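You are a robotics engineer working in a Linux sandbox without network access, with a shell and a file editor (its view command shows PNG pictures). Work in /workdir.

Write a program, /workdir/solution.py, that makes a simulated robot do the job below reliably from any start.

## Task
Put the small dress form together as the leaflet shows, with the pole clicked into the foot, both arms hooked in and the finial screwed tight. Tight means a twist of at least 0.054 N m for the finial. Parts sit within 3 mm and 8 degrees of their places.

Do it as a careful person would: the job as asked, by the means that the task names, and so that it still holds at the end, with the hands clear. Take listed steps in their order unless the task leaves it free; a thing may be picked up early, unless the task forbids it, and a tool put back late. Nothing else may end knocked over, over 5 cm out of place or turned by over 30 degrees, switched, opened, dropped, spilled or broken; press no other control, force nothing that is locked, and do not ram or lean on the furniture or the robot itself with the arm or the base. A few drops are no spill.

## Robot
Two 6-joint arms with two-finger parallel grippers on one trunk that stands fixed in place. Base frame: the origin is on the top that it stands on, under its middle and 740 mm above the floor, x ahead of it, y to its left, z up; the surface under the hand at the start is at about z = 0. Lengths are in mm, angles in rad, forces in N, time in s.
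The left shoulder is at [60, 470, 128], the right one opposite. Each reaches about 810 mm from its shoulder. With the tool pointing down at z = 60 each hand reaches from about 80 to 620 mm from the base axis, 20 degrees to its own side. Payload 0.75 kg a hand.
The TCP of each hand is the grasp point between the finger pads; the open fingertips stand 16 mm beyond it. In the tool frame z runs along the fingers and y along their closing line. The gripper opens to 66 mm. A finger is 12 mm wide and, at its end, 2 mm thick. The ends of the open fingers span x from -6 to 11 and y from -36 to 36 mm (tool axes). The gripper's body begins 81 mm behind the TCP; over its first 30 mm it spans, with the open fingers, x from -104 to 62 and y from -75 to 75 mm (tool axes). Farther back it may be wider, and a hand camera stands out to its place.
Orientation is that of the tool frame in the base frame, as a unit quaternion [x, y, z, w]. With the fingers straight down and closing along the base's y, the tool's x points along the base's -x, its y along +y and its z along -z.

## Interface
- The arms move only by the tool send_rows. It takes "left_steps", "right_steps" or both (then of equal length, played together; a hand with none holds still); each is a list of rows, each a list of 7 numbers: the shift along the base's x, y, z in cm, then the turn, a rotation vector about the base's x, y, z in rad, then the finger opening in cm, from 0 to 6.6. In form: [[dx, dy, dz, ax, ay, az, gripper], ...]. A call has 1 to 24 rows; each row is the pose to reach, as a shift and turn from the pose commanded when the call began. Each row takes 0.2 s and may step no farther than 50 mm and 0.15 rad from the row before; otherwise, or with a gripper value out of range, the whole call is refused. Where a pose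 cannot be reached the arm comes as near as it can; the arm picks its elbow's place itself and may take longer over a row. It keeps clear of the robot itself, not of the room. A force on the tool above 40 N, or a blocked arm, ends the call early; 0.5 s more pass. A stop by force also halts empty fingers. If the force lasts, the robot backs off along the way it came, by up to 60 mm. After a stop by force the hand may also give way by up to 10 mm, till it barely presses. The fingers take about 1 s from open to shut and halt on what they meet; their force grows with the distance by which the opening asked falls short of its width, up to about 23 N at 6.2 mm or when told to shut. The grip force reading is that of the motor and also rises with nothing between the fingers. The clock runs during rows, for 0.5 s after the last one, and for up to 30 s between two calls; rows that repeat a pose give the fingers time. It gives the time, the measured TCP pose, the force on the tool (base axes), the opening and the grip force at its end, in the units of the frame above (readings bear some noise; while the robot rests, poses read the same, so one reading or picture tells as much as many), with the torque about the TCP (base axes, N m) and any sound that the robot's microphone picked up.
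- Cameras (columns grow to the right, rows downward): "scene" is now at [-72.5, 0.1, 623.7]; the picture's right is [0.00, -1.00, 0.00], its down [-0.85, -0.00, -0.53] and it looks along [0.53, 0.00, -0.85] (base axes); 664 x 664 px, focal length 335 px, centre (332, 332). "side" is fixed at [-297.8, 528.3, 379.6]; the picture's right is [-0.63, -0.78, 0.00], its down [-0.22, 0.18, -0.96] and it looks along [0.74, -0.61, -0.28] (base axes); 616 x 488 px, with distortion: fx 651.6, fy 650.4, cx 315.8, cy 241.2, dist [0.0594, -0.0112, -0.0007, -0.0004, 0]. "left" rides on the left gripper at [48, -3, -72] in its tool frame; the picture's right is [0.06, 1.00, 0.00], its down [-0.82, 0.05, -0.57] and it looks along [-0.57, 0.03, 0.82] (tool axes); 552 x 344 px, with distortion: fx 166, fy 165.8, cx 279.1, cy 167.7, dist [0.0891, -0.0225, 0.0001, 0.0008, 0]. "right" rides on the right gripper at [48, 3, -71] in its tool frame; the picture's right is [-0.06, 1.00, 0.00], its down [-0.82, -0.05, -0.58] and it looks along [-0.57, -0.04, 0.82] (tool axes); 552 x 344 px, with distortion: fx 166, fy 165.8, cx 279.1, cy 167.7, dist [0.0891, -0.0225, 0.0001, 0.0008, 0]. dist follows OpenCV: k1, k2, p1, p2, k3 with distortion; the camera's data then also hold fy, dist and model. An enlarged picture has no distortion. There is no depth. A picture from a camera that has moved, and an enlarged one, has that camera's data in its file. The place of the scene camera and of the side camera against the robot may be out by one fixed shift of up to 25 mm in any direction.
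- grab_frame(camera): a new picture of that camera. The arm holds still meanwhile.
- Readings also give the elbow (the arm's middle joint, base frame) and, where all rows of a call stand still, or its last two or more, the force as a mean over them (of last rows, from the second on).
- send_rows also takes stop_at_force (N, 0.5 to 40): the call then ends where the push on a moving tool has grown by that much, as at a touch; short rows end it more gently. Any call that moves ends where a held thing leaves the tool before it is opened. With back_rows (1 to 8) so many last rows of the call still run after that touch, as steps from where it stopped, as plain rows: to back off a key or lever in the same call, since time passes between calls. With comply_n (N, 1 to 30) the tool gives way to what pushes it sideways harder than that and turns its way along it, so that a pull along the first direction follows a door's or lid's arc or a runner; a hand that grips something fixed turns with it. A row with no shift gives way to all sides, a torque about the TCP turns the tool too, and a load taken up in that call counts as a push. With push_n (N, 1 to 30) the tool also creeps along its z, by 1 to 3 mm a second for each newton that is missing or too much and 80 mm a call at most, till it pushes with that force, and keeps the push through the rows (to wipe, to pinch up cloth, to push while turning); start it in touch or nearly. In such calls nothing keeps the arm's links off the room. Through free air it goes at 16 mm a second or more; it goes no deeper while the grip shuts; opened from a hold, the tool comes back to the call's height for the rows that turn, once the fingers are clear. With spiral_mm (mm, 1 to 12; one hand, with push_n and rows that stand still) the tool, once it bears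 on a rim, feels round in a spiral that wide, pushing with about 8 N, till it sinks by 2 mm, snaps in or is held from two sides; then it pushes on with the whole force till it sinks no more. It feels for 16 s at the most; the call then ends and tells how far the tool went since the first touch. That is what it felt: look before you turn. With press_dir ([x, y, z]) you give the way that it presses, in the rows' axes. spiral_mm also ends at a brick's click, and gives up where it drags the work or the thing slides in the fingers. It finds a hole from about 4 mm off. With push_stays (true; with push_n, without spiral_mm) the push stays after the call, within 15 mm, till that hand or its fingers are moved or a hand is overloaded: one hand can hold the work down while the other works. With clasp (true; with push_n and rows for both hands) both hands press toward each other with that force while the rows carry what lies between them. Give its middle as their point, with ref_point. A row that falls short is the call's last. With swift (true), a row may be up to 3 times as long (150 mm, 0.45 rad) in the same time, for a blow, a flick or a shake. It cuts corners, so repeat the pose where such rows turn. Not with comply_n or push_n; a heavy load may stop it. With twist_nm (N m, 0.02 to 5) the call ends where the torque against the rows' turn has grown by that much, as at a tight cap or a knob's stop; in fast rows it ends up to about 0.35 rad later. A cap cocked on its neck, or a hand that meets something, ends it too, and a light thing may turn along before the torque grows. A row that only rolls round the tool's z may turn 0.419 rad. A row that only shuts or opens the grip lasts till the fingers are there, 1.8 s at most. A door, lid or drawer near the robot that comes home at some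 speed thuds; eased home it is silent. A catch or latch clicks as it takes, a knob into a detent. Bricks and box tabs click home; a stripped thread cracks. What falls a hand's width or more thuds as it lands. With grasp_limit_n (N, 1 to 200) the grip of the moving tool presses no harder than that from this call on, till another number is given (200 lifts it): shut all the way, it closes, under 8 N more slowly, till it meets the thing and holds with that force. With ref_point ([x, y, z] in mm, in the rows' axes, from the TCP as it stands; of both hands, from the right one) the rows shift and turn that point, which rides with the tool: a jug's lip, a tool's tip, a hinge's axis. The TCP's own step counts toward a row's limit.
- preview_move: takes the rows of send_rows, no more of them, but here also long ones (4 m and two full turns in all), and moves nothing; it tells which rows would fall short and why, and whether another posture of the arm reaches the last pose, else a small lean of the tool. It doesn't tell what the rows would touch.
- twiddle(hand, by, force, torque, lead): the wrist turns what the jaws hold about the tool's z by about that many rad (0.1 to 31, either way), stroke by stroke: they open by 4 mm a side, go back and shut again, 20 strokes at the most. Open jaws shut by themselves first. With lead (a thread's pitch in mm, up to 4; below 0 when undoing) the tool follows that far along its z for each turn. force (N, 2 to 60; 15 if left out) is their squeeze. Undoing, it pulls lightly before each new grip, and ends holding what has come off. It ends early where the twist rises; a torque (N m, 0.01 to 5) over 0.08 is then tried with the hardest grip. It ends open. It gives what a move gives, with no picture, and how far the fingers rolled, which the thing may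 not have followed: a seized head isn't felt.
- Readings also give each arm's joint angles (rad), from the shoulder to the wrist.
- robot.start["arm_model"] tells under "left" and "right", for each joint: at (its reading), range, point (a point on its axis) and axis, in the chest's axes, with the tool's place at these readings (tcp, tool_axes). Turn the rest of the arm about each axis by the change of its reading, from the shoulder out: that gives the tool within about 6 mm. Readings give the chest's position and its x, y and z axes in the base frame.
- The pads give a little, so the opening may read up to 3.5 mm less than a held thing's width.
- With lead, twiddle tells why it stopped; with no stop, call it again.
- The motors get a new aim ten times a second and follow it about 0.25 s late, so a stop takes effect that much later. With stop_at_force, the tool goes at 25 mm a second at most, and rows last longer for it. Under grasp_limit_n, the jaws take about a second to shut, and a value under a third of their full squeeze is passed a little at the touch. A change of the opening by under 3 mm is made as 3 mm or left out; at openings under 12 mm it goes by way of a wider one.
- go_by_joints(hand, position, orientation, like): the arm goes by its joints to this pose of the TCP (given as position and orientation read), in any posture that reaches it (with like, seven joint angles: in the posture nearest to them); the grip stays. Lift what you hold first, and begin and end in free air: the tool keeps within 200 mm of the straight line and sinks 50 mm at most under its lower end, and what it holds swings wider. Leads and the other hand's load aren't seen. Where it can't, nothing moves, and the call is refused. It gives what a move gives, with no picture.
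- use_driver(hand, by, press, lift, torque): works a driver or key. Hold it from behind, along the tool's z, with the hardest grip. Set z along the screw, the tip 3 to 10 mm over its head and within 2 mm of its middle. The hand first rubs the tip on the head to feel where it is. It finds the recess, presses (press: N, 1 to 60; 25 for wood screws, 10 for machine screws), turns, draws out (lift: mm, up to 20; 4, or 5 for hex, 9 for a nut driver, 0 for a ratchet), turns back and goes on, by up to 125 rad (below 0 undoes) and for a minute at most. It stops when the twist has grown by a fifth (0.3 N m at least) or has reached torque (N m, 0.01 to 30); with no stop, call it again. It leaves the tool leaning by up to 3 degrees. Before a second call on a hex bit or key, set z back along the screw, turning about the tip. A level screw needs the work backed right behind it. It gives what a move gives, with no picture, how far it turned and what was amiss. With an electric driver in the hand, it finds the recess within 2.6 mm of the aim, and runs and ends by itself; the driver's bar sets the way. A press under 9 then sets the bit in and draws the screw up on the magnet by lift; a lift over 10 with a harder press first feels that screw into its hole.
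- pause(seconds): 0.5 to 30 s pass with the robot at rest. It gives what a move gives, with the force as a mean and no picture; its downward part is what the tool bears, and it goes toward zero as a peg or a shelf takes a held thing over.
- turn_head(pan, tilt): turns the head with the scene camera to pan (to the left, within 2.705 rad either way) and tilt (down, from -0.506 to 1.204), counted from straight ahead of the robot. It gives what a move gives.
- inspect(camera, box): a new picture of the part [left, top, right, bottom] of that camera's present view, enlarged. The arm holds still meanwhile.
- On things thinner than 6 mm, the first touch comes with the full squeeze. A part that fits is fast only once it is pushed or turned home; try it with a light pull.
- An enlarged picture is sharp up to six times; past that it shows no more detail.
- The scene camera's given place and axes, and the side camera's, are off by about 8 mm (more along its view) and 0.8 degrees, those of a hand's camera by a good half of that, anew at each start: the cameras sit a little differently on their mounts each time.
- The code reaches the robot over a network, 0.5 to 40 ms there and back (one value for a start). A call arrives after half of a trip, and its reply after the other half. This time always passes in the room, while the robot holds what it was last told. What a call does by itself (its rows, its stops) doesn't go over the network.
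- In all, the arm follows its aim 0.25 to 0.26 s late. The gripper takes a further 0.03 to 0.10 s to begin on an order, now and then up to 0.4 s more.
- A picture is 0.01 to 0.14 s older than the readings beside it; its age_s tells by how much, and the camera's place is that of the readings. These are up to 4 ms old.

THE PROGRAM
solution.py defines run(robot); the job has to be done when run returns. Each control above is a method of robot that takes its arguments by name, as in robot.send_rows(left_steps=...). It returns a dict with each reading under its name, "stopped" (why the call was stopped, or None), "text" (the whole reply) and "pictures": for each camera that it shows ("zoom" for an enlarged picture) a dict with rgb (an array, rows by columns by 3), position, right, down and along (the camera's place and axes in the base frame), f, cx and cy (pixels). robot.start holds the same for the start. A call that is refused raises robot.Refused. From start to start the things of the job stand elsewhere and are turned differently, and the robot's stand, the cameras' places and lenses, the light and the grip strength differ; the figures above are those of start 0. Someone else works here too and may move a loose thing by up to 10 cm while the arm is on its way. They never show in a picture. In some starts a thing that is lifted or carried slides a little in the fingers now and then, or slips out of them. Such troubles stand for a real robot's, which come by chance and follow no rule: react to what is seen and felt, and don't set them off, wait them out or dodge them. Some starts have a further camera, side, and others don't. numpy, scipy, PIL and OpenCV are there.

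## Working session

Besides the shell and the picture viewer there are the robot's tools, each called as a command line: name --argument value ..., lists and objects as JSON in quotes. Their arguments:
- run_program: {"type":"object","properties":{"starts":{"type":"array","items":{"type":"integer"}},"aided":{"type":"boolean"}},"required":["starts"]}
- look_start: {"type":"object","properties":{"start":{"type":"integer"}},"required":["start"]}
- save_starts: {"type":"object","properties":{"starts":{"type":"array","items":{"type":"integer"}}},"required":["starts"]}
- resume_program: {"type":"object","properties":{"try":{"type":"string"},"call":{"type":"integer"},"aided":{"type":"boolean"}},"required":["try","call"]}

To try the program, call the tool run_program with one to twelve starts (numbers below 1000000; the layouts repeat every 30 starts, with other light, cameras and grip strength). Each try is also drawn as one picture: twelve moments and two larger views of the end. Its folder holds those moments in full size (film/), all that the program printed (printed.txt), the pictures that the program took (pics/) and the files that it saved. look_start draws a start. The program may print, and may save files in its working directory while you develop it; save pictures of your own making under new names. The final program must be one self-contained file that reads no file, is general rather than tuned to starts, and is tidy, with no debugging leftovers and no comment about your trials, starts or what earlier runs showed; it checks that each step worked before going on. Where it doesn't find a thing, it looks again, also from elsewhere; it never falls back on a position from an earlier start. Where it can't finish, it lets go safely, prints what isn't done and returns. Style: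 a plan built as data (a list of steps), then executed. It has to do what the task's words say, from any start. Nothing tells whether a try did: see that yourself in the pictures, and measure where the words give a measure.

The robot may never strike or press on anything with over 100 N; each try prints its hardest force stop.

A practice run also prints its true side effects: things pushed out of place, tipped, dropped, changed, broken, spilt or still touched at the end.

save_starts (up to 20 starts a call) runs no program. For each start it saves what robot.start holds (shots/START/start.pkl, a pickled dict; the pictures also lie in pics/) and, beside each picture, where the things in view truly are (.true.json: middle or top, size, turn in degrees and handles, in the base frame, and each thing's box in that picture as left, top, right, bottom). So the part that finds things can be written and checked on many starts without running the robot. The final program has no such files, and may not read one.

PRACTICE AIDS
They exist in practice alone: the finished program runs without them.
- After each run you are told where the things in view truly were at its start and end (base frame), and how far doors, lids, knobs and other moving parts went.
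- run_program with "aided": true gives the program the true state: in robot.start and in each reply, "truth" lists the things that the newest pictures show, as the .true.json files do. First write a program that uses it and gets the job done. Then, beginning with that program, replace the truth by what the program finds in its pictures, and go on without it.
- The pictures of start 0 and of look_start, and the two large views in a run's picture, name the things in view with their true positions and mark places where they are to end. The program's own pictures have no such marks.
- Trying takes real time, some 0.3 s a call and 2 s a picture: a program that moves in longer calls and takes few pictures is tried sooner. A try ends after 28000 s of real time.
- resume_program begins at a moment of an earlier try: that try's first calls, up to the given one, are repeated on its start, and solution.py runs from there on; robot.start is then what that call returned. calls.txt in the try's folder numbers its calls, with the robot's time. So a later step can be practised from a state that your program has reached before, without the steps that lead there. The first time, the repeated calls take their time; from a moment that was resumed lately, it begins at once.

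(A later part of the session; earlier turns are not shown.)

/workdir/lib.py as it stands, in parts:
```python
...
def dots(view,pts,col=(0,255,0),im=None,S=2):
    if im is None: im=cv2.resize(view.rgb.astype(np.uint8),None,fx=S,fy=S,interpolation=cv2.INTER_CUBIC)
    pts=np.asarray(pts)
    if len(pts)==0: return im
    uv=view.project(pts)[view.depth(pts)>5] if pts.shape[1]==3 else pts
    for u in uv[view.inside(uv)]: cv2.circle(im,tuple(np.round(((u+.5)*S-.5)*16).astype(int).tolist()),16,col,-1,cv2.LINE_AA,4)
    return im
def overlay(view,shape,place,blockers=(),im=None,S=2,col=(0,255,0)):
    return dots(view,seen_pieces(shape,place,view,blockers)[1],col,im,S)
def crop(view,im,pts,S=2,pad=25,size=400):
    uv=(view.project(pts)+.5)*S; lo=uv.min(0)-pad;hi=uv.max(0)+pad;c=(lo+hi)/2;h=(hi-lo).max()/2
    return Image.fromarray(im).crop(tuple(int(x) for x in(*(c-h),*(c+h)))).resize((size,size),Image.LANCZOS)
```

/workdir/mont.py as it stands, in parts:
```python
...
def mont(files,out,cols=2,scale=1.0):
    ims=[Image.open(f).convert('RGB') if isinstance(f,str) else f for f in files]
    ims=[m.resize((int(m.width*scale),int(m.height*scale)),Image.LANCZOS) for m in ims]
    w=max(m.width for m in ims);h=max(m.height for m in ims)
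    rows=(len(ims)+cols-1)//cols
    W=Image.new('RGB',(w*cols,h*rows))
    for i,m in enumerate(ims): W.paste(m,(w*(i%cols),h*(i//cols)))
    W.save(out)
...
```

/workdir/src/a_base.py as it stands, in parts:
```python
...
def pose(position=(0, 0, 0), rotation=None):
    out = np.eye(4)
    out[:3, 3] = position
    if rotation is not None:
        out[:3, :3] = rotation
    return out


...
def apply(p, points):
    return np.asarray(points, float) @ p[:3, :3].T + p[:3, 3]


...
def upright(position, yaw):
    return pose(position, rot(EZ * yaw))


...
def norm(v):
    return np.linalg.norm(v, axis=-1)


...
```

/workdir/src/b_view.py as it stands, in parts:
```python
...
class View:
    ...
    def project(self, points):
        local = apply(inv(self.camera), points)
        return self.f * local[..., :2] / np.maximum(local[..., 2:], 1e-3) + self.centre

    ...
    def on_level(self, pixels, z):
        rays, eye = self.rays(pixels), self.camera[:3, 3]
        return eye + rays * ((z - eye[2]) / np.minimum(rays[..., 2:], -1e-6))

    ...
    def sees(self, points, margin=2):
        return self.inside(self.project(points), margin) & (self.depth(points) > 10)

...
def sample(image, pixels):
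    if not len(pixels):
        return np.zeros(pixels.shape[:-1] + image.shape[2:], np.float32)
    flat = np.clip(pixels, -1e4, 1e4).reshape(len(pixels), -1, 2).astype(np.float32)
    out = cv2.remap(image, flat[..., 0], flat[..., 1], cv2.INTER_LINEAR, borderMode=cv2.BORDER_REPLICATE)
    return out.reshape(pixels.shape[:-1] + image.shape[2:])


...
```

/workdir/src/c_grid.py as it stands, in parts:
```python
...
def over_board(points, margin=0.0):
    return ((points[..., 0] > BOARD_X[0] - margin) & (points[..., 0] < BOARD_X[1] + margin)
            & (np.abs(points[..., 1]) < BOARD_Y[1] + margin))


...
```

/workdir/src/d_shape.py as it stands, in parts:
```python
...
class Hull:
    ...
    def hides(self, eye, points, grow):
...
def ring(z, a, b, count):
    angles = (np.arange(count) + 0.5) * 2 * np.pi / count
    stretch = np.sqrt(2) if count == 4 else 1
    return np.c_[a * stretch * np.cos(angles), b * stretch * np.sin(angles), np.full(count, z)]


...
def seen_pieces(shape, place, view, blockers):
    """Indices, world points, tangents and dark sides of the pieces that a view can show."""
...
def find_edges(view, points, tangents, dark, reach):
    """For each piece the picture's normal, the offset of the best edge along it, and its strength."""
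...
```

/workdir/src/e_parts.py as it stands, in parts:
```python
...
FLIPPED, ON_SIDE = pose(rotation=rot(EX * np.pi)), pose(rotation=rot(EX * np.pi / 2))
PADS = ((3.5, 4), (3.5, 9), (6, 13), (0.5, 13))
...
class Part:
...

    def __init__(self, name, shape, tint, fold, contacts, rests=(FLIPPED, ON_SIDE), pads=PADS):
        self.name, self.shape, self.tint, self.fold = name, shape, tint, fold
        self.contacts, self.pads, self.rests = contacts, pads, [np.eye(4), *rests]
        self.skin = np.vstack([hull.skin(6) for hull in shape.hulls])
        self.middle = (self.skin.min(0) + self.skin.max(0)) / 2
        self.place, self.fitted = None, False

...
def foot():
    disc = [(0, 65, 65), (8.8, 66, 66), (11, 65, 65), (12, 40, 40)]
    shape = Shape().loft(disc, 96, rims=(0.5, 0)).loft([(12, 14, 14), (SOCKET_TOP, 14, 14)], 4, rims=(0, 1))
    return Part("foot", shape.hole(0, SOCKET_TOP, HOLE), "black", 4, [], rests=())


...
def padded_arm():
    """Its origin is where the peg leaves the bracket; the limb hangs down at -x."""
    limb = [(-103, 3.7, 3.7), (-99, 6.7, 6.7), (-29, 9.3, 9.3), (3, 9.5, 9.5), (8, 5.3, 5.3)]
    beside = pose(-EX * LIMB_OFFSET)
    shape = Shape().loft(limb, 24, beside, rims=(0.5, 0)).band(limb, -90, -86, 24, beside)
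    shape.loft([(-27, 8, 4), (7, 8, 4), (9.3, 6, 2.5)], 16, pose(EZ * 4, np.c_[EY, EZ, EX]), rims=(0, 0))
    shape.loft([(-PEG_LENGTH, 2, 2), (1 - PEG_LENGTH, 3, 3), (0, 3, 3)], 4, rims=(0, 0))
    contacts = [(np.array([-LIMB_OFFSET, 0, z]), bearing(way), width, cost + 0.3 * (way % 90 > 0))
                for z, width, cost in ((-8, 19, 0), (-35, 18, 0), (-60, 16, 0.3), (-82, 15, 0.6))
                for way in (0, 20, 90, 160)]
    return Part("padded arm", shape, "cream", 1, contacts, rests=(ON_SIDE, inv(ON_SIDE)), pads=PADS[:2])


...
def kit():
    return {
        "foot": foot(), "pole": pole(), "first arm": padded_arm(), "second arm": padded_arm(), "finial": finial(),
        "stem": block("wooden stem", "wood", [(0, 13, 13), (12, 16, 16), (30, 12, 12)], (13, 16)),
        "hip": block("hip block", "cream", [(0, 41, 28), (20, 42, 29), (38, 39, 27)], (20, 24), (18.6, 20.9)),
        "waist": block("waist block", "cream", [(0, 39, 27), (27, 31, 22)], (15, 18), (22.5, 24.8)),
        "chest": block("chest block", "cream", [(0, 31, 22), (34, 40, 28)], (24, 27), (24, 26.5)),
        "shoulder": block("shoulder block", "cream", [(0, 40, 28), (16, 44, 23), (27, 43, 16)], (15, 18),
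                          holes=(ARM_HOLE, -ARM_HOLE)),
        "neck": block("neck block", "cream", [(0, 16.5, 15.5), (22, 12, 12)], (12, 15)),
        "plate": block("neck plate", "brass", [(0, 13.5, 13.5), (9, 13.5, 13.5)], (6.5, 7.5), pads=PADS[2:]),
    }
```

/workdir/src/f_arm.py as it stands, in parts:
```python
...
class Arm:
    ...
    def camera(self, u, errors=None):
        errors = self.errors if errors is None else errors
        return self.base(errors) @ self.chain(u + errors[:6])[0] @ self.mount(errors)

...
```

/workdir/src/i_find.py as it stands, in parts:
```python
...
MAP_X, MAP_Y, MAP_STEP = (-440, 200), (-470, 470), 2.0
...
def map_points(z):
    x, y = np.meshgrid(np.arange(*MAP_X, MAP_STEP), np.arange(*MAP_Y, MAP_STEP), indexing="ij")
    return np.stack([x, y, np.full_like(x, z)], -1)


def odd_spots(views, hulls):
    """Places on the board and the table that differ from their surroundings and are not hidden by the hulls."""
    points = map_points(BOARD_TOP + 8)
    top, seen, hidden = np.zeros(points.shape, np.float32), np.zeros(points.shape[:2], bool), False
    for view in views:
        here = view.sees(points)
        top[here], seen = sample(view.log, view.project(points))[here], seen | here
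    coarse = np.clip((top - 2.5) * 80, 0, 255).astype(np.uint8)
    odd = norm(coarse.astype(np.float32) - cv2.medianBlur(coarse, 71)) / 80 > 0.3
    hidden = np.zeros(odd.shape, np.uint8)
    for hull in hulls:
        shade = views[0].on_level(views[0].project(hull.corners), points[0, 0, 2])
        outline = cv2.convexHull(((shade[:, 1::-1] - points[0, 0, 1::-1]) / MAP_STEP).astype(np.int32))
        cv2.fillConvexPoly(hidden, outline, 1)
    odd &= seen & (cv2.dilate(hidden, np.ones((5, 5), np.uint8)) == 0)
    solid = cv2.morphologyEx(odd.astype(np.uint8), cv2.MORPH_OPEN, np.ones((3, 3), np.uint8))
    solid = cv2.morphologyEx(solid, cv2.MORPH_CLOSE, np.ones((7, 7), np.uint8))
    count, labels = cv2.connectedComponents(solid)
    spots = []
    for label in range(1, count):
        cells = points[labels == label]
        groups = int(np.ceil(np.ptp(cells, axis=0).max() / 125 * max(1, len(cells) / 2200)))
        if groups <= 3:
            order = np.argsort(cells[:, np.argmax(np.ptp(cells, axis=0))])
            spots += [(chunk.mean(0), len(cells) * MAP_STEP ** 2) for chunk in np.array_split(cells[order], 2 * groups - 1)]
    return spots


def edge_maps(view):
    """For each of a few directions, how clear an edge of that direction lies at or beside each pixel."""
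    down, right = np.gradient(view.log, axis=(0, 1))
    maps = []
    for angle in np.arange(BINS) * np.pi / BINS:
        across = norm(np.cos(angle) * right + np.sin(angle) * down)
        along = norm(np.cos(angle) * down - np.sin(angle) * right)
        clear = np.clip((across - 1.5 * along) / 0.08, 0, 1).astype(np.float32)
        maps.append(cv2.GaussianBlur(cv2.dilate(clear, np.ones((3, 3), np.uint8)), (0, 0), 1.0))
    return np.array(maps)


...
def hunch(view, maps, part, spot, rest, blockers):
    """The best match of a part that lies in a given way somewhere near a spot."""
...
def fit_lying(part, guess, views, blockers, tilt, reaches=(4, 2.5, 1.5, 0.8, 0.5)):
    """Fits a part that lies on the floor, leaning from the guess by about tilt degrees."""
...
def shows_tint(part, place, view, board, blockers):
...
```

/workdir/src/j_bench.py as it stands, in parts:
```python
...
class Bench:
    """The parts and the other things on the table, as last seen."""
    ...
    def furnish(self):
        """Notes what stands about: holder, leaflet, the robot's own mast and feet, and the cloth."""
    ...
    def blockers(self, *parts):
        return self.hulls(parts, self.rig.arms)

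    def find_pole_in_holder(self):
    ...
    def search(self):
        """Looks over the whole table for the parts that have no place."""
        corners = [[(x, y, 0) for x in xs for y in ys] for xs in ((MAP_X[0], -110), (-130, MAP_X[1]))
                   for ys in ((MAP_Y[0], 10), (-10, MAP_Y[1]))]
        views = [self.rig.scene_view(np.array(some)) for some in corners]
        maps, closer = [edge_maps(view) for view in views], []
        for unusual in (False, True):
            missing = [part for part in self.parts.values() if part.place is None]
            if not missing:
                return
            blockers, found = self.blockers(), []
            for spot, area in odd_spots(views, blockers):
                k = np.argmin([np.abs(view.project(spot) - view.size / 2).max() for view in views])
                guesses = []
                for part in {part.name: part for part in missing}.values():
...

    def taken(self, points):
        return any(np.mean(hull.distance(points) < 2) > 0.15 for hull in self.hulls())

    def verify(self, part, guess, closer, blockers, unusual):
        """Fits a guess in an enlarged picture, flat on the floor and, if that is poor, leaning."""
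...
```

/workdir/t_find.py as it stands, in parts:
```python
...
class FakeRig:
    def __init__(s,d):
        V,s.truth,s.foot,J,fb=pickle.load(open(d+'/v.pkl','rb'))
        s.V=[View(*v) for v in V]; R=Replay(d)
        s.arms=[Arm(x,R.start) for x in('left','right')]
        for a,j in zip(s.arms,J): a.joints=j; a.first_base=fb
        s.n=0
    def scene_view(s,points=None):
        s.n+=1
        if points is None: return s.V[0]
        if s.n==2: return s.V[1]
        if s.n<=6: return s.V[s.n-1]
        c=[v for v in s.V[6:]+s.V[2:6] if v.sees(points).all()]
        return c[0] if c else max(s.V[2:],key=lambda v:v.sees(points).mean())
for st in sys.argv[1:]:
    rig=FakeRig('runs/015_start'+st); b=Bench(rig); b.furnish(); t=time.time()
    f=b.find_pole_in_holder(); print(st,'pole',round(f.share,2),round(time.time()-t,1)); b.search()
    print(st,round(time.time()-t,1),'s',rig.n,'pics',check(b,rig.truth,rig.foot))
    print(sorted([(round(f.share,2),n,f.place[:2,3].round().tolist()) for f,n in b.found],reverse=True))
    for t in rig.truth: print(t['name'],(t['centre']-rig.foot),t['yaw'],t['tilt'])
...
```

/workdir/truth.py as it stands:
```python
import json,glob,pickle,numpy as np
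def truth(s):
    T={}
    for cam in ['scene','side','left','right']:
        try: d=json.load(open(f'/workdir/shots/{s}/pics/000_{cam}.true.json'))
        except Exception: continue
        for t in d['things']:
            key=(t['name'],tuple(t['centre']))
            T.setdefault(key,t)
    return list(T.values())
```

View /workdir/m1.png

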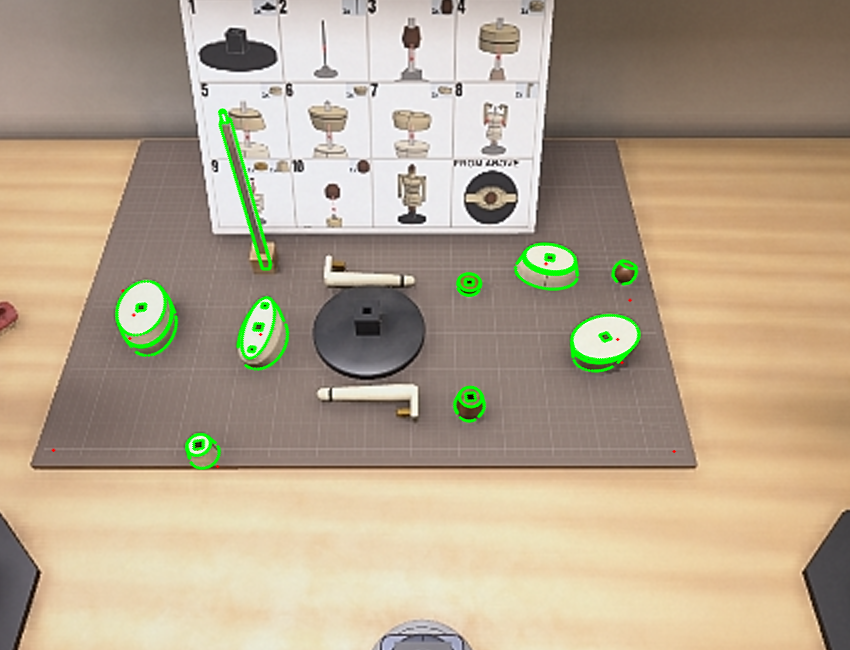

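```bash
cd /workdir; python3 - <<'EOF'
s=open('src/i_find.py').read()
a=s.index('def odd_spots'); b=s.index('def edge_maps')
new='''def odd_spots(views, hulls):
    """Middles and half widths of patches that differ from the board and the table and that no hull hides."""
    points = map_points(BOARD_TOP)
    top, seen = np.zeros(points.shape, np.float32), np.zeros(points.shape[:2], bool)
    for view in views:
        here = view.sees(points)
        top[here], seen = sample(view.log, view.project(points))[here], seen | here
    hidden = np.zeros(seen.shape, np.uint8)
    for hull in hulls:
        shade = views[0].on_level(views[0].project(hull.corners), BOARD_TOP)
        outline = cv2.convexHull(((shade[:, 1::-1] - points[0, 0, 1::-1]) / MAP_STEP).astype(np.int32))
        cv2.fillConvexPoly(hidden, outline, 1)
    seen &= cv2.dilate(hidden, np.ones((5, 5), np.uint8)) == 0
    coarse, odd = np.clip((top - 2.5) * 80, 0, 255), seen.copy()
    for ground, near in ((over_board(points), over_board(points, 10)), (~over_board(points), ~over_board(points, -10))):
        filled = np.where((ground & seen)[..., None], coarse, np.median(coarse[ground & seen], 0))
        odd &= ~near | (norm((coarse - cv2.medianBlur(filled.astype(np.uint8), 111)) / 80) > 0.27)
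    solid = cv2.morphologyEx(odd.astype(np.uint8), cv2.MORPH_OPEN, np.ones((3, 3), np.uint8))
    solid = cv2.morphologyEx(solid, cv2.MORPH_CLOSE, np.ones((5, 5), np.uint8))
    depth = cv2.distanceTransform(np.pad(solid, 1), cv2.DIST_L2, 5)[1:-1, 1:-1] * MAP_STEP
    spots = []
    while depth.max() > 3 and len(spots) < 60:
        at = np.unravel_index(np.argmax(depth), depth.shape)
        spots.append((points[at], float(depth[at])))
        depth[norm(points - points[at]) < max(30, 1.5 * depth[at])] = 0
    return spots


'''
s=s[:a]+new+s[b:]
open('src/i_find.py','w').write(s)
EOF
cat > t_spots.py <<'EOF'
sys_argv=None
src=open('t_find.py').read(); exec(src[:src.index('for st in')])
ims=[]
for st in sys.argv[1:]:
    rig=FakeRig('runs/015_start'+st); b=Bench(rig); b.furnish(); b.find_pole_in_holder()
    v=rig.V[0]; t=time.time(); sp=odd_spots(rig.V[2:6],b.blockers()); print(time.time()-t,[(s[:2].round().tolist(),round(a)) for s,a in sp])
    im=cv2.resize(v.rgb.astype(np.uint8),None,fx=2,fy=2)
    for s,a in sp: dots(v,ring(9,a,a,40)+s*(1,1,0),(255,0,0),im)
    ims.append(Image.fromarray(im).crop((200,380,1130,1000)))
mont(ims,'m1.png',2,.8)
EOF
python3 t_spots.py 7 12 21 25
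```

```text
0.23884940147399902 [([20.0, 2.0], 59), ([-16.0, -278.0], 39), ([108.0, -222.0], 33), ([40.0, 280.0], 30), ([-74.0, -6.0], 25), ([-4.0, 130.0], 24), ([-10.0, 270.0], 18), ([-102.0, -114.0], 18), ([88.0, -320.0], 17), ([-106.0, 358.0], 17), ([-96.0, -48.0], 17), ([32.0, 128.0], 16), ([72.0, -122.0], 16), ([98.0, 46.0], 14), ([-40.0, 126.0], 13), ([-100.0, 412.0], 12), ([-148.0, 176.0], 12), ([-86.0, 30.0], 12), ([-6.0, 234.0], 12), ([24.0, 232.0], 8), ([-376.0, 244.0], 8), ([-142.0, 354.0], 6), ([-438.0, 452.0], 4), ([-174.0, -336.0], 4), ([-174.0, -306.0], 4), ([-174.0, -276.0], 4), ([-174.0, -246.0], 4), ([-174.0, -216.0], 4), ([-174.0, -186.0], 4), ([-174.0, 296.0], 4), ([-174.0, 330.0], 4), ([-172.0, 152.0], 4), ([-172.0, 266.0], 4), ([-126.0, 324.0], 4), ([-94.0, -352.0], 4), ([-4.0, -352.0], 4), ([46.0, -352.0], 4), ([96.0, -352.0], 4), ([142.0, -352.0], 4), ([184.0, -354.0], 4), ([194.0, -232.0], 4)]
3.9921228885650635 [([24.0, 0.0], 56), ([14.0, -198.0], 40), ([50.0, 302.0], 30), ([-74.0, 342.0], 28), ([-412.0, -444.0], 28), ([-76.0, 0.0], 24), ([118.0, -146.0], 21), ([-116.0, -106.0], 18), ([-100.0, -50.0], 18), ([-92.0, -218.0], 16), ([54.0, 118.0], 15), ([-86.0, 284.0], 14), ([40.0, 258.0], 14), ([96.0, 46.0], 14), ([126.0, -178.0], 12), ([-86.0, 36.0], 12), ([-110.0, 302.0], 10), ([-176.0, 200.0], 10), ([-226.0, 108.0], 8), ([-374.0, -424.0], 8), ([68.0, 344.0], 8), ([-226.0, 216.0], 8), ([90.0, -130.0], 8), ([-122.0, 330.0], 6), ([-240.0, -58.0], 6), ([-234.0, 30.0], 6), ([-56.0, -32.0], 6), ([-56.0, 30.0], 6), ([-320.0, -380.0], 4), ([-236.0, -6.0], 4), ([-236.0, 60.0], 4), ([-234.0, -372.0], 4), ([-224.0, 184.0], 4), ([-174.0, -262.0], 4), ([-174.0, -232.0], 4), ([-174.0, -202.0], 4), ([-58.0, -354.0], 4), ([94.0, -186.0], 4), ([114.0, 110.0],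 4), ([196.0, -236.0], 4)]
0.26981568336486816 [([28.0, 2.0], 53), ([-176.0, 258.0], 41), ([-86.0, -214.0], 35), ([-274.0, 286.0], 34), ([-220.0, -160.0], 34), ([94.0, -312.0], 32), ([54.0, 226.0], 28), ([-266.0, 234.0], 26), ([-212.0, -108.0], 26), ([-74.0, 6.0], 24), ([-204.0, -68.0], 24), ([-260.0, 192.0], 20), ([-256.0, -236.0], 19), ([-66.0, -124.0], 18), ([-198.0, -30.0], 16), ([66.0, 132.0], 16), ([-262.0, -266.0], 16), ([-256.0, 162.0], 16), ([2.0, 354.0], 16), ([76.0, -186.0], 16), ([-252.0, -206.0], 15), ([2.0, 384.0], 14), ([42.0, 184.0], 14), ([94.0, 46.0], 14), ([46.0, 420.0], 13), ([-154.0, 180.0], 13), ([-206.0, -210.0], 12), ([-104.0, -52.0], 12), ([-252.0, 132.0], 11), ([-32.0, -50.0], 10), ([-160.0, -20.0], 10), ([-88.0, 40.0], 10), ([-82.0, -30.0], 10), ([-312.0, 326.0], 9), ([-228.0, 108.0], 9), ([72.0, 266.0], 9), ([-128.0, -436.0], 8), ([-266.0, -296.0], 8), ([-182.0, -380.0], 7), ([-52.0, -24.0], 7), ([-50.0, 34.0], 7), ([118.0, 108.0], 6), ([-356.0, 460.0], 6), ([-208.0, -242.0], 6), ([38.0, 350.0], 6), ([-150.0, -406.0], 4), ([-244.0, 78.0], 4), ([-172.0, 70.0], 4), ([-172.0, 146.0], 4), ([-172.0, 332.0], 4), ([-126.0, 406.0], 4), ([2.0, -352.0], 4), ([50.0, 388.0], 4), ([184.0, -352.0], 4)]
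0.23972296714782715 [([30.0, 2.0], 52), ([-42.0, 214.0], 39), ([-218.0, 276.0], 37), ([8.0, -318.0], 36), ([-206.0, 222.0], 30), ([70.0, 208.0], 27), ([174.0, -282.0], 24), ([-198.0, 176.0], 21), ([-78.0, -4.0], 18), ([-304.0, 452.0], 17), ([-188.0, 146.0], 17), ([-90.0, -46.0], 17), ([68.0, -258.0], 16), ([-94.0, -142.0], 16), ([-208.0, -218.0], 16), ([20.0, 116.0], 14), ([94.0, 46.0], 14), ([-200.0, -188.0], 13), ([-300.0, -458.0], 13), ([-298.0, 422.0], 12), ([-206.0, -248.0], 12), ([-24.0, -54.0], 12), ([-54.0, 16.0], 10), ([-290.0, -428.0], 10), ([90.0, 172.0], 10), ([188.0, -248.0], 10), ([190.0, -318.0], 10), ([-194.0, -158.0], 9), ([-66.0, 374.0], 9), ([-188.0, 108.0], 8), ([-262.0, 310.0], 8), ([-84.0, 26.0], 8), ([32.0, 224.0], 8), ([-56.0, -26.0], 7), ([56.0, 442.0], 7), ([-208.0, -278.0], 6), ([110.0, 196.0], 6), ([-214.0, 332.0], 6), ([-26.0, 56.0], 6), ([76.0, 344.0], 6), ([94.0, -466.0], 6), ([110.0, -346.0], 6), ([150.0, -254.0], 4), ([-266.0, 352.0], 4), ([-188.0, -128.0], 4), ([-182.0, 78.0], 4), ([60.0, -336.0], 4), ([90.0, 434.0], 4)]/workdir/src/i_find.py:39: RuntimeWarning: invalid value encountered in cast
  outline = cv2.convexHull(((shade[:, 1::-1] - points[0, 0, 1::-1]) / MAP_STEP).astype(np.int32))
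```

View /workdir/m1.png

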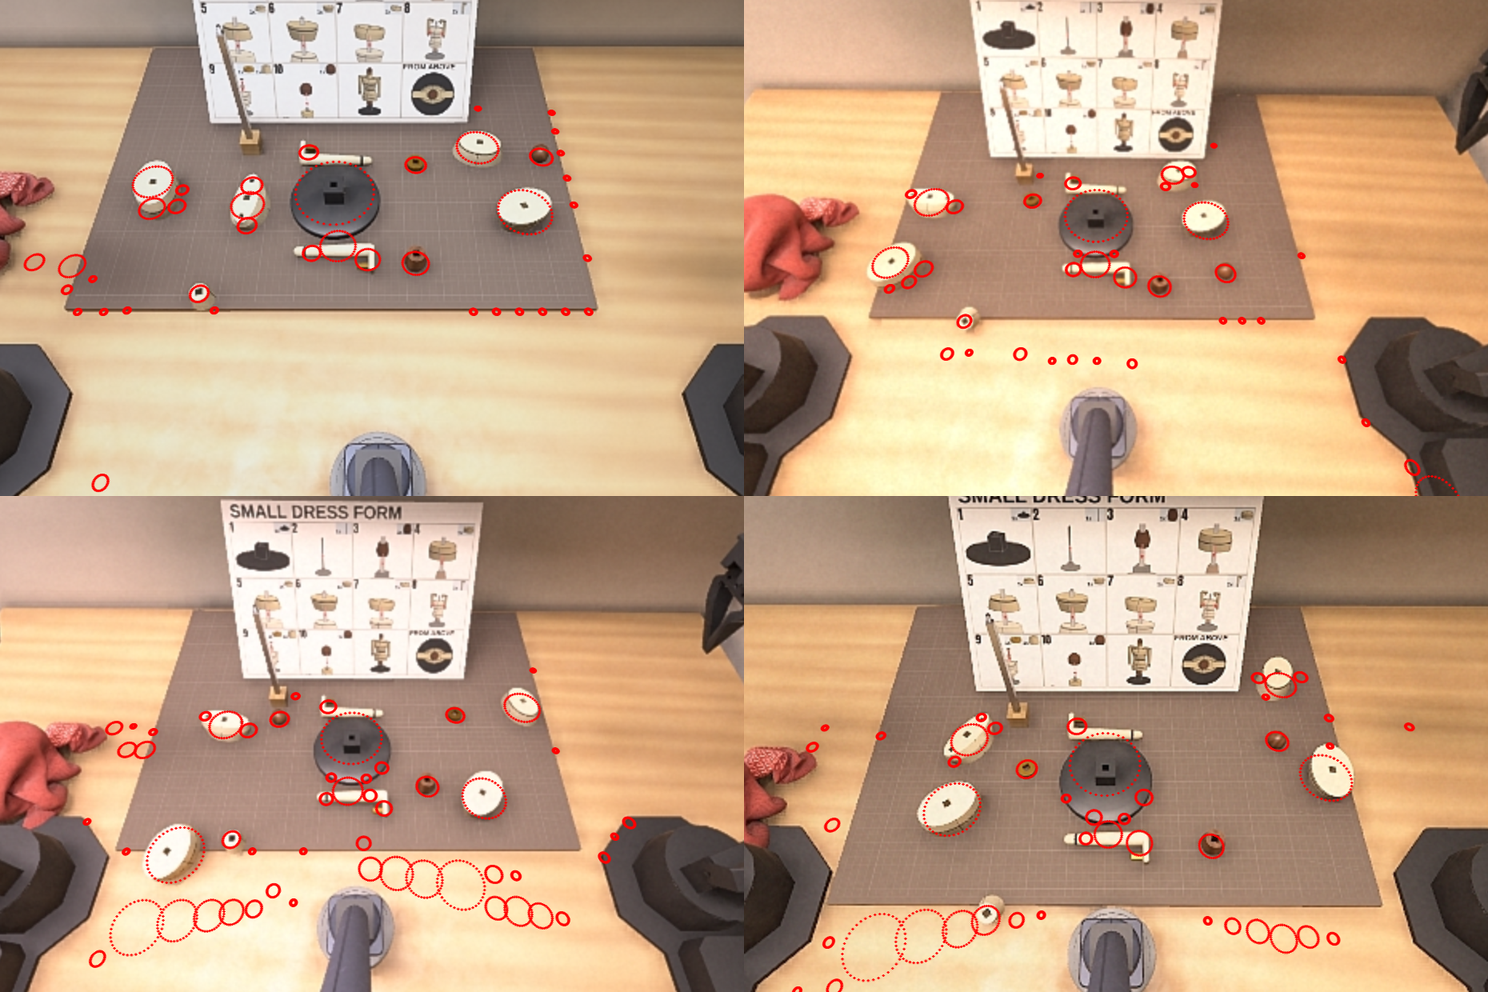

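```bash
cd /workdir; python3 - <<'EOF'
s=open('src/i_find.py').read()
s=s.replace('''    hidden = np.zeros(seen.shape, np.uint8)
    for hull in hulls:
        shade = views[0].on_level(views[0].project(hull.corners), BOARD_TOP)
''','''    hidden, eye = np.zeros(seen.shape, np.uint8), views[0].camera[:3, 3]
    for hull in hulls:
        shade = eye + (hull.corners - eye) * (eye[2] - BOARD_TOP) / np.maximum(eye[2] - hull.corners[:, 2:], 100)
''')
s=s.replace('''    spots = []
    while depth.max() > 3 and len(spots) < 60:
        at = np.unravel_index(np.argmax(depth), depth.shape)
        spots.append((points[at], float(depth[at])))
        depth[norm(points - points[at]) < max(30, 1.5 * depth[at])] = 0
    return spots
''','''    sharp = norm(cv2.morphologyEx(top, cv2.MORPH_GRADIENT, np.ones((3, 3), np.uint8))) > 0.35
    sharp &= seen & (over_board(points, -6) | ~over_board(points, 10))
    spots = []
    while depth.max() > 4.5:
        at = np.unravel_index(np.argmax(depth), depth.shape)
        away = norm(points - points[at])
        if np.sum(sharp[away < depth[at] + 12]) > 12:
            spots.append((points[at], float(depth[at])))
        depth[away < max(25, 1.5 * depth[at])] = 0
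    return spots
''')
open('src/i_find.py','w').write(s)
s=open('src/j_bench.py').read()
a=s.index('        for unusual in (False, True):'); b=s.index('    def taken')
new='''        for wanted, unusual in (("black", False), (None, False), (None, False), (None, True)):
            missing = [part for part in self.parts.values() if part.place is None and wanted in (None, part.tint)]
            blockers, found = self.blockers(), []
            for spot, size in odd_spots(views, blockers) if missing else ():
                k = np.argmin([np.abs(view.project(spot) - view.size / 2).max() for view in views])
                guesses = []
                for part in {part.name: part for part in missing}.values():
                    if size < 0.2 * np.sort(np.ptp(part.skin, axis=0))[part.name != "padded arm"]:
                        continue
                    for rest in part.rests if unusual else part.rests[:part.usual]:
                        score, place = hunch(views[k], maps[k], part, spot, rest, blockers)
                        if score > 0.3 and shows_tint(part, place, views[k], self.board_colour, blockers):
                            guesses.append((score, part, place))
                for score, part, place in guesses:
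                    if unusual or score > 0.75 * max(guess[0] for guess in guesses):
                        found.append((self.verify(part, place, closer, blockers, unusual), part.name))
            if DEV: DEV.append(found)
            for fit, name in sorted(found, key=lambda f: -f[0].share * f[0].count ** 0.1):
                part = next((p for p in missing if p.name == name and p.place is None), None)
                if part and fit.share > (0.5 if unusual else 0.6) and not self.taken(apply(fit.place, part.skin)):
                    part.place = fit.place

'''
s=s[:a]+new+s[b:]
open('src/j_bench.py','w').write(s)
s=open('src/e_parts.py').read()
s=s.replace('''    def __init__(self, name, shape, tint, fold, contacts, rests=(FLIPPED, ON_SIDE), pads=PADS):
        self.name, self.shape, self.tint, self.fold = name, shape, tint, fold
        self.contacts, self.pads, self.rests = contacts, pads, [np.eye(4), *rests]
''','''    def __init__(self, name, shape, tint, fold, contacts, rests=(np.eye(4), FLIPPED, ON_SIDE), usual=1, pads=PADS):
        self.name, self.shape, self.tint, self.fold = name, shape, tint, fold
        self.contacts, self.pads, self.rests, self.usual = contacts, pads, rests, usual
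''').replace('"black", 4, [], rests=())','"black", 4, [], rests=(np.eye(4),))').replace('rests=(ON_SIDE, inv(ON_SIDE)), pads','rests=(ON_SIDE, inv(ON_SIDE)), usual=2, pads')
open('src/e_parts.py','w').write(s)
s=open('t_find.py').read()
s=s[:s.index("    print(sorted([(round(f.share")]
s=s.replace("for st in sys.argv[1:]:\n","ims=[]\nfor st in sys.argv[1:]:\n    DEV=[[]]\n")
s+='''    for F in DEV[1:]: print('   ',sorted([(float(round(f.share,2)),n[:6],*f.place[:2,3].round().astype(int).tolist()) for f,n in F],reverse=True))
    v=rig.V[0]; im=None
    for p in b.parts.values():
        if p.place is not None: im=overlay(v,p.shape,p.place,im=im)
    ims.append(Image.fromarray(im).crop((200,380,1130,1000)))
mont(ims,'m1.png',2,.8)
'''
open('t_find.py','w').write(s)
EOF
echo "DEV=[]" >> lib.py; python3 t_find.py 7 12 21 25 29
```

```text
7 pole 0.94 0.5Traceback (most recent call last):
  File "/workdir/t_find.py", line 20, in <module>
    f=b.find_pole_in_holder(); print(st,'pole',round(f.share,2),round(time.time()-t,1)); b.search()
                                                                                         ~~~~~~~~^^
  File "/workdir/src/j_bench.py", line 63, in search
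    if size < 0.2 * np.sort(np.ptp(part.skin, axis=0))[part.name != "padded arm"]:
       ^^^^^^^^^^^^^^^^^^^^^^^^^^^^^^^^^^^^^^^^^^^^^^^^^^^^^^^^^^^^^^^^^^^^^^^^^^
ValueError: The truth value of an array with more than one element is ambiguous. Use a.any() or a.all()
```

```bash
cd /workdir; sed -i 's/if size < 0.2 \* np.sort(np.ptp(part.skin, axis=0))\[part.name != "padded arm"\]:/if size < 0.2 * np.ptp(part.skin, axis=0)[:2].min() and not unusual:/' src/j_bench.py; python3 t_find.py 7 12 21 25 29
```

```text
7 pole 0.94 0.4
7 22.9 s 16 pics ['second arm [-1.6  0.4  2.4] yaw 0 tilt 87/88', 'finial [-1.2  1.  -0.5] yaw 0 tilt 0/0']
    [(0.89, 'foot', 0, 0)]
    [(0.99, 'neck p', 71, -121), (0.99, 'neck b', -156, 169), (0.98, 'should', -10, 125), (0.98, 'should', -10, 125), (0.98, 'hip bl', 10, 260), (0.95, 'wooden', -104, -113), (0.95, 'waist ', 95, -220), (0.86, 'padded', -111, -49), (0.86, 'padded', -111, -49), (0.85, 'padded', 96, 50), (0.84, 'padded', 96, 50), (0.82, 'padded', 49, 49), (0.8, 'padded', -64, -50), (0.77, 'chest ', -29, -267), (0.75, 'padded', -66, -51), (0.7, 'finial', 85, -314), (0.61, 'finial', -104, -115), (0.59, 'chest ', 13, 260), (0.55, 'hip bl', -31, -265), (0.44, 'padded', 45, -26), (0.37, 'padded', -108, -38), (0.37, 'padded', -109, 19), (0.31, 'padded', -54, 18), (0.3, 'hip bl', -20, 121), (0.29, 'wooden', -119, -46), (0.28, 'should', -21, 125), (0.25, 'neck b', -36, 129), (0.24, 'waist ', -21, 123), (0.19, 'waist ', 72, 24), (0.0, 'padded', -377, -455), (0.0, 'padded', -474, -472)]
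    []
    []
12 pole 0.89 0.5
12 47.3 s 12 pics ['second arm [-0.6  0.6  1.4] yaw 0 tilt 87/88', 'hip [-1.  -1.3  9.7] yaw 4 tilt 143/0', 'neck [-0.4 -0.6  1.5] yaw -6 tilt 34/34']
    [(0.92, 'foot', 1, 0), (0.23, 'foot', -419, 388), (0.11, 'foot', -401, -463)]
    [(0.98, 'should', 43, 294), (0.98, 'neck p', 53, 119), (0.94, 'wooden', -118, -104), (0.94, 'waist ', 107, -153), (0.94, 'waist ', 107, -153), (0.91, 'padded', -112, -50), (0.91, 'padded', -112, -50), (0.91, 'padded', -112, -50), (0.81, 'padded', -62, -49), (0.81, 'neck b', -170, 192), (0.81, 'finial', -93, -214), (0.78, 'chest ', 1, -186), (0.77, 'padded', 97, 50), (0.75, 'finial', -116, -102), (0.73, 'padded', 96, 51), (0.71, 'padded', 50, 49), (0.59, 'chest ', -98, 318), (0.56, 'hip bl', -1, -185), (0.55, 'chest ', -90, 321), (0.5, 'padded', -113, 30), (0.48, 'padded', -114, 30), (0.45, 'padded', 46, -27), (0.44, 'finial', -117, 311), (0.43, 'padded', -114, 20), (0.37, 'padded', -447, 409), (0.31, 'padded', -399, 388), (0.29, 'waist ', -90, 328), (0.27, 'neck b', 43, 267), (0.26, 'should', 32, 265), (0.25, 'neck b', 102, -131), (0.22, 'padded', 36, 268), (0.2, 'padded', 90, -138), (0.18, 'waist ', 73, 24)]
    []
    [(0.72, 'hip bl', -101, 309), (0.68, 'hip bl', -100, 310), (0.42, 'hip bl', -107, 298), (0.32, 'hip bl', -98, 331), (0.29, 'hip bl', -98, 331), (0.27, 'hip bl', -413, 283), (0.26, 'hip bl', -97, 326), (0.25, 'hip bl', -413, 334), (0.19, 'hip bl', 11, -189)]
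21 pole 0.9 0.4
21 30.6 s 17 pics []
    [(0.88, 'foot', 0, 0), (0.13, 'foot', -402, -430)]
    [(0.97, 'neck b', -160, 173), (0.96, 'wooden', -68, -120), (0.96, 'neck p', 75, -184), (0.95, 'waist ', 89, -305), (0.92, 'should', 47, 220), (0.9, 'hip bl', -175, 255), (0.88, 'padded', -112, -50), (0.87, 'padded', -112, -50), (0.82, 'chest ', -92, -203), (0.76, 'padded', -64, -50), (0.74, 'padded', 97, 50), (0.72, 'padded', 49, 50), (0.7, 'finial', 62, 131), (0.56, 'finial', -69, -122), (0.56, 'chest ', -172, 258), (0.52, 'padded', 94, -31), (0.48, 'wooden', 54, 128), (0.47, 'padded', 58, -29), (0.42, 'padded', 44, 30), (0.41, 'hip bl', -93, -203), (0.4, 'padded', -114, 20), (0.4, 'padded', -399, 385), (0.36, 'padded', -66, 23), (0.33, 'padded', -398, 461), (0.32, 'chest ', 76, 23), (0.3, 'padded', -398, 438), (0.3, 'padded', -399, 344), (0.3, 'neck b', 45, 193), (0.29, 'padded', -398, 409), (0.27, 'padded', 50, 288), (0.27, 'padded', -398, 399), (0.27, 'padded', -399, 325), (0.22, 'waist ', -83, -26), (0.22, 'neck b', 56, 251), (0.21, 'wooden', -105, 440)]
    []
    []
25 pole 0.96 0.4
25 42.7 s 18 pics ['finial [-4.5  3.5  2.7] yaw 0 tilt 166/0', 'neck [ 0.2 -1.1  1.4] yaw -88 tilt 27/27']
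    [(0.88, 'foot', 0, 0)]
    [(0.98, 'padded', -112, -50), (0.98, 'padded', -112, -50), (0.98, 'neck p', 18, 115), (0.97, 'hip bl', -50, 209), (0.96, 'should', 63, 204), (0.91, 'waist ', 180, -271), (0.9, 'wooden', -94, -142), (0.79, 'padded', -64, -50), (0.76, 'padded', 98, 50), (0.76, 'padded', 98, 50), (0.71, 'chest ', 3, -314), (0.69, 'padded', 50, 50), (0.59, 'finial', 64, -253), (0.57, 'hip bl', 1, -313), (0.53, 'finial', -343, 434), (0.52, 'neck b', -184, 140), (0.5, 'padded', 46, -26), (0.5, 'padded', -466, -253), (0.5, 'finial', 24, 437), (0.5, 'finial', -92, -140), (0.49, 'wooden', 25, 434), (0.43, 'padded', -114, -32), (0.4, 'padded', -63, -33), (0.4, 'padded', -66, 22), (0.39, 'chest ', -49, 209), (0.36, 'padded', -116, 28), (0.35, 'wooden', 83, 44), (0.34, 'wooden', -345, 420), (0.33, 'neck b', 42, 223), (0.3, 'neck p', 99, 46), (0.27, 'chest ', 58, 201), (0.24, 'chest ', 82, 35), (0.23, 'neck b', 91, 189), (0.22, 'waist ', 76, 25), (0.22, 'waist ', -81, -27), (0.22, 'neck b', 91, 189), (0.22, 'hip bl', 90, 20), (0.0, 'padded', -419, -191), (0.0, 'finial', -444, 210)]
    [(0.59, 'finial', 64, -253), (0.53, 'finial', -343, 434), (0.52, 'neck b', -184, 140), (0.5, 'finial', 24, 437), (0.0, 'finial', 9, -305), (0.0, 'finial', -444, 210)]
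    [(0.95, 'finial', 11, -300), (0.88, 'neck b', -174, 141), (0.81, 'finial', 67, -258), (0.8, 'finial', 25, 445), (0.79, 'finial', 61, -253), (0.78, 'finial', 57, -249), (0.75, 'finial', 23, 434), (0.73, 'finial', 28, 433), (0.68, 'neck b', -180, 136), (0.63, 'finial', -348, 433), (0.53, 'finial', -341, 436), (0.5, 'finial', -352, 438), (0.48, 'neck b', -187, 139), (0.34, 'neck b', -408, 354), (0.32, 'neck b', -408, 358), (0.0, 'finial', 16, -302), (0.0, 'finial', -444, 210), (0.0, 'finial', -444, -242), (0.0, 'finial', -444, -474)]
29 pole 0.87 0.4
29 42.1 s 17 pics ['neck [-0.4 -0.8  2.7] yaw -85 tilt 34/34']
    [(0.86, 'foot', 0, 0)]
    [(0.98, 'neck p', 55, -141), (0.97, 'should', 55, 303), (0.94, 'waist ', 79, -304), (0.94, 'waist ', 79, -304), (0.94, 'finial', -56, 136), (0.93, 'wooden', -90, -148), (0.91, 'padded', -112, -50), (0.91, 'padded', -112, -50), (0.91, 'padded', -112, -50), (0.82, 'padded', 98, 50), (0.82, 'padded', 98, 50), (0.82, 'padded', -63, -50), (0.78, 'hip bl', -118, 278), (0.76, 'padded', 50, 50), (0.69, 'chest ', -71, -271), (0.64, 'finial', 22, 435), (0.6, 'finial', -260, 433), (0.58, 'finial', -94, -149), (0.54, 'wooden', -61, 134), (0.53, 'hip bl', -72, -270), (0.52, 'padded', 46, -27), (0.5, 'wooden', 19, 436), (0.5, 'finial', -338, 434), (0.5, 'chest ', -117, 279), (0.48, 'neck b', -182, 121), (0.46, 'padded', -466, 266), (0.45, 'wooden', -346, 424), (0.43, 'padded', -116, 31), (0.41, 'padded', 95, -30), (0.39, 'padded', -115, 21), (0.36, 'wooden', 83, 44), (0.33, 'should', 49, 302), (0.28, 'chest ', 78, 28), (0.26, 'should', -101, -25), (0.23, 'waist ', 76, 25), (0.21, 'neck b', 30, 297), (0.18, 'waist ', -81, -26)]
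    [(0.48, 'neck b', -182, 121)]
    [(0.84, 'neck b', -170, 121), (0.56, 'neck b', -178, 120), (0.46, 'neck b', -184, 123), (0.45, 'neck b', -196, 332), (0.34, 'neck b', -408, 388), (0.32, 'neck b', -408, 338), (0.0, 'neck b', -427, -216), (0.0, 'neck b', -444, 221)]
```

```bash
cd /workdir; cat t_shape.py | head -60; cat > t8.py <<'EOF'
src=open('t_find.py').read(); exec(src[:src.index('ims=[]')])
K=kit(); ims=[]
for st in ('7','25'):
    rig=FakeRig('runs/015_start'+st)
    for key in ('finial','first arm','neck','chest'):
        p=K[key]
        for t in [t for t in rig.truth if t['name']==p.name]:
            c=t['centre']-rig.foot
            v=rig.scene_view(c[None]) if 0 else [v for v in rig.V[6:] if v.sees(c[None],60).all()][0]
            if 'arm' in key:
                pl=upright(c,t['yaw']*DEG+0)@pose(rotation=np.c_[-EX,-EZ,-EY])@pose(-p.middle)
            else: pl=upright(c,t['yaw']*DEG)@pose(-p.middle)
            f=fit_lying(p,pl,[v],[],3 if 'arm' in key else .3)
            idx,pts,tg,dk=seen_pieces(p.shape,f.place,v,[]); n,m,s=find_edges(v,pts,tg,dk,1.5); print(key,f.share,np.percentile(s,[10,25,50,75,90]).round(3).tolist())
            im=overlay(v,p.shape,f.place,S=3); ims.append(crop(v,im,apply(f.place,p.skin),3,40,300))
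mont(ims,'m1.png',5,1)
EOF
python3 t8.py
```

```text
from lib import *
import lib,sys
from truth import truth
V0=pickle.load(open('views0.pkl','rb'))
_c=lib.cuts; CUT=[];pos=[0]
def cuts2(l):
    if pos[0]>=len(CUT): CUT.append(_c(l))
    pos[0]+=1; return CUT[pos[0]-1]
def blk(rings,band=None,holes=((0,10),)):
    s=Shape().loft(rings)
    if band: s.band(rings,*band)
    for x,w in holes: s.hole(x,rings[-1][0],w)
    return s
X90=lambda p:pose(p,rot(EY*np.pi/2))
M={
'wooden stem':(lambda p:blk([(0,p[0],p[0]),(p[1],p[2],p[2]),(30,p[3],p[3])],None,[(0,p[4])]),[12,12,16,12,10]),
'hip block':(lambda p:blk([(0,p[0],p[1]),(p[2],p[3],p[4]),(38,p[5],p[6])],(p[7],p[8]),[(0,p[9])]),[41,28,17,42,29,39,27,16,19,10]),
'waist block':(lambda p:blk([(0,p[0],p[1]),(27,p[2],p[3])],(p[4],p[5]),[(0,p[6])]),[39,27,31,22,22,25,10]),
'chest block':(lambda p:blk([(0,p[0],p[1]),(34,p[2],p[3])],(p[4],p[5]),[(0,p[6])]),[31,22,40,28,26,29,10]),
'shoulder block':(lambda p:blk([(0,p[0],p[1]),(p[2],p[3],p[4]),(27,p[5],p[6])],None,[(0,p[7]),(p[8],p[9]),(-p[8],p[9])]),[40,28,17,44,24,42,17,10,30,7.5]),
'neck block':(lambda p:blk([(0,p[0],p[1]),(22,p[2],p[3])],None,[(0,p[4])]),[16.5,15.5,12,12,10]),
'neck plate':(lambda p:blk([(0,p[0],p[0]),(p[1],p[0],p[0])],None,[(0,p[2])]),[13.5,9,10]),
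'finial':(lambda p:Shape().loft([(0,p[0],p[0]),(5,p[1],p[1]),(10,p[2],p[2]),(15,p[3],p[3]),(20,p[4],p[4]),(25,p[5],p[5])],rims=(.5,0)),[9,12.5,13.5,13,10,4]),
'dress form foot':(lambda p:Shape().loft([(0,p[0],p[0]),(p[1],66,66),(p[2],p[3],p[3]),(12,40,40)],96,rims=(.5,0)).loft([(12,p[4],p[4]),(45,p[4],p[4])],4,rims=(0,1)).hole(0,45,p[5]),[65,5,9,62,13,10]),
}
def refine(make,p0,views,place,blockers=(),psig=2,reaches=(3,2,1.5,1,.7,.5,.4,.4),sig=spread([3,3,.1],[.2,.2,5])):
    CUT.clear(); lib.cuts=cuts2; p=np.array(p0,float); n=len(p); sh=np.zeros((len(views),3)); prior=place
    def mk(p): pos[0]=0; return make(p)
    for reach in reaches:
        s=mk(p); ds=[(mk(p+.01*e).pieces[:,:3]-s.pieces[:,:3])/.01 for e in np.eye(n)]
        R=[];m=[];sg=[]
        for k,v in enumerate(views):
            idx,pts,tg,dk=seen_pieces(s,shifted(place,sh[k]),v,blockers[k] if blockers else ())
            if len(idx)<3: continue
            sc=v.f/v.depth(pts).mean(); nr,ms,st=find_edges(v,pts,tg,dk,max(1.5,reach*sc)); g=st>.012
            sl=v.slopes(pts[g],nr[g]); row=np.zeros((g.sum(),6+n+sh.size))
            row[:,:6]=np.c_[sl,np.cross(pts[g]-place[:3,3],sl)]
            for j in range(n): row[:,6+j]=np.sum(sl*(ds[j][idx[g]]@place[:3,:3].T),1)
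            row[:,6+n+3*k:9+n+3*k]=sl
            R.append(row);m.append(ms[g]);sg.append(np.hypot(.35,.1*sc*max(1,reach))*np.sqrt(1+.03/st[g])/np.sqrt(s.pieces[idx[g],16]))
        inf=np.diag(1/np.r_[sig,np.full(n,psig),np.full(sh.size,.15)]**2)
        st,H=solve_step(np.vstack(R),np.concatenate(m),np.concatenate(sg),np.r_[gap(place,prior),p-p0,sh.ravel()],inf)
        place=nudge(place,st[:6]);p+=st[6:6+n];sh+=st[6+n:].reshape(-1,3)
    s=mk(p); lib.cuts=_c
    return p,np.sqrt(np.diag(np.linalg.inv(H+inf)))[6:6+n],place,sh,s
if __name__=='__main__':
    ims=[]
    for t in truth(0):
        nm=t['name']
        if nm not in M: continue
        views=[View(p,c) for k,(p,c,n) in V0.items() if nm in k and n>(30 if k[0]=='s' else 90)]
        place=upright(np.r_[np.array(t['centre'][:2])-[380,-40],t['foot_top_z'][0]],t['yaw']*DEG)
        p,sd,pl,sh,s=refine(*M[nm],views,place)
        print(nm,p,'\n    sd',sd,gap(pl,place)[:3],gap(pl,place)[3:]/DEG,np.abs(sh).max().round(2))
        for v,d in zip(views,sh): ims.append(crop(v,overlay(v,s,shifted(pl,d),S=3),apply(pl,s.pieces[:,:3]),3,size=330))
    mont(ims,'m1.png',6,1)
finial 0.6578947368421053 [0.041, 0.099, 0.12, 0.152, 0.175]
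first arm 0.8641975308641975 [0.162, 0.216, 0.25, 0.286, 0.409]
first arm 0.8109756097560976 [0.02, 0.124, 0.235, 0.284, 0.379]
neck 0.9905660377358491 [0.036, 0.162, 0.253, 0.276, 0.454]
chest 0.7559808612440191 [0.123, 0.262, 0.304, 0.357, 0.384]
finial 0.6388888888888888 [0.066, 0.077, 0.103, 0.14, 0.156]
first arm 0.9753086419753086 [0.182, 0.205, 0.272, 0.321, 0.407]
first arm 0.7409638554216867 [0.082, 0.198, 0.253, 0.293, 0.416]
neck 0.24299065420560748 [0.002, 0.005, 0.013, 0.061, 0.104]
chest 0.7079207920792079 [0.121, 0.185, 0.29, 0.37, 0.406]
```

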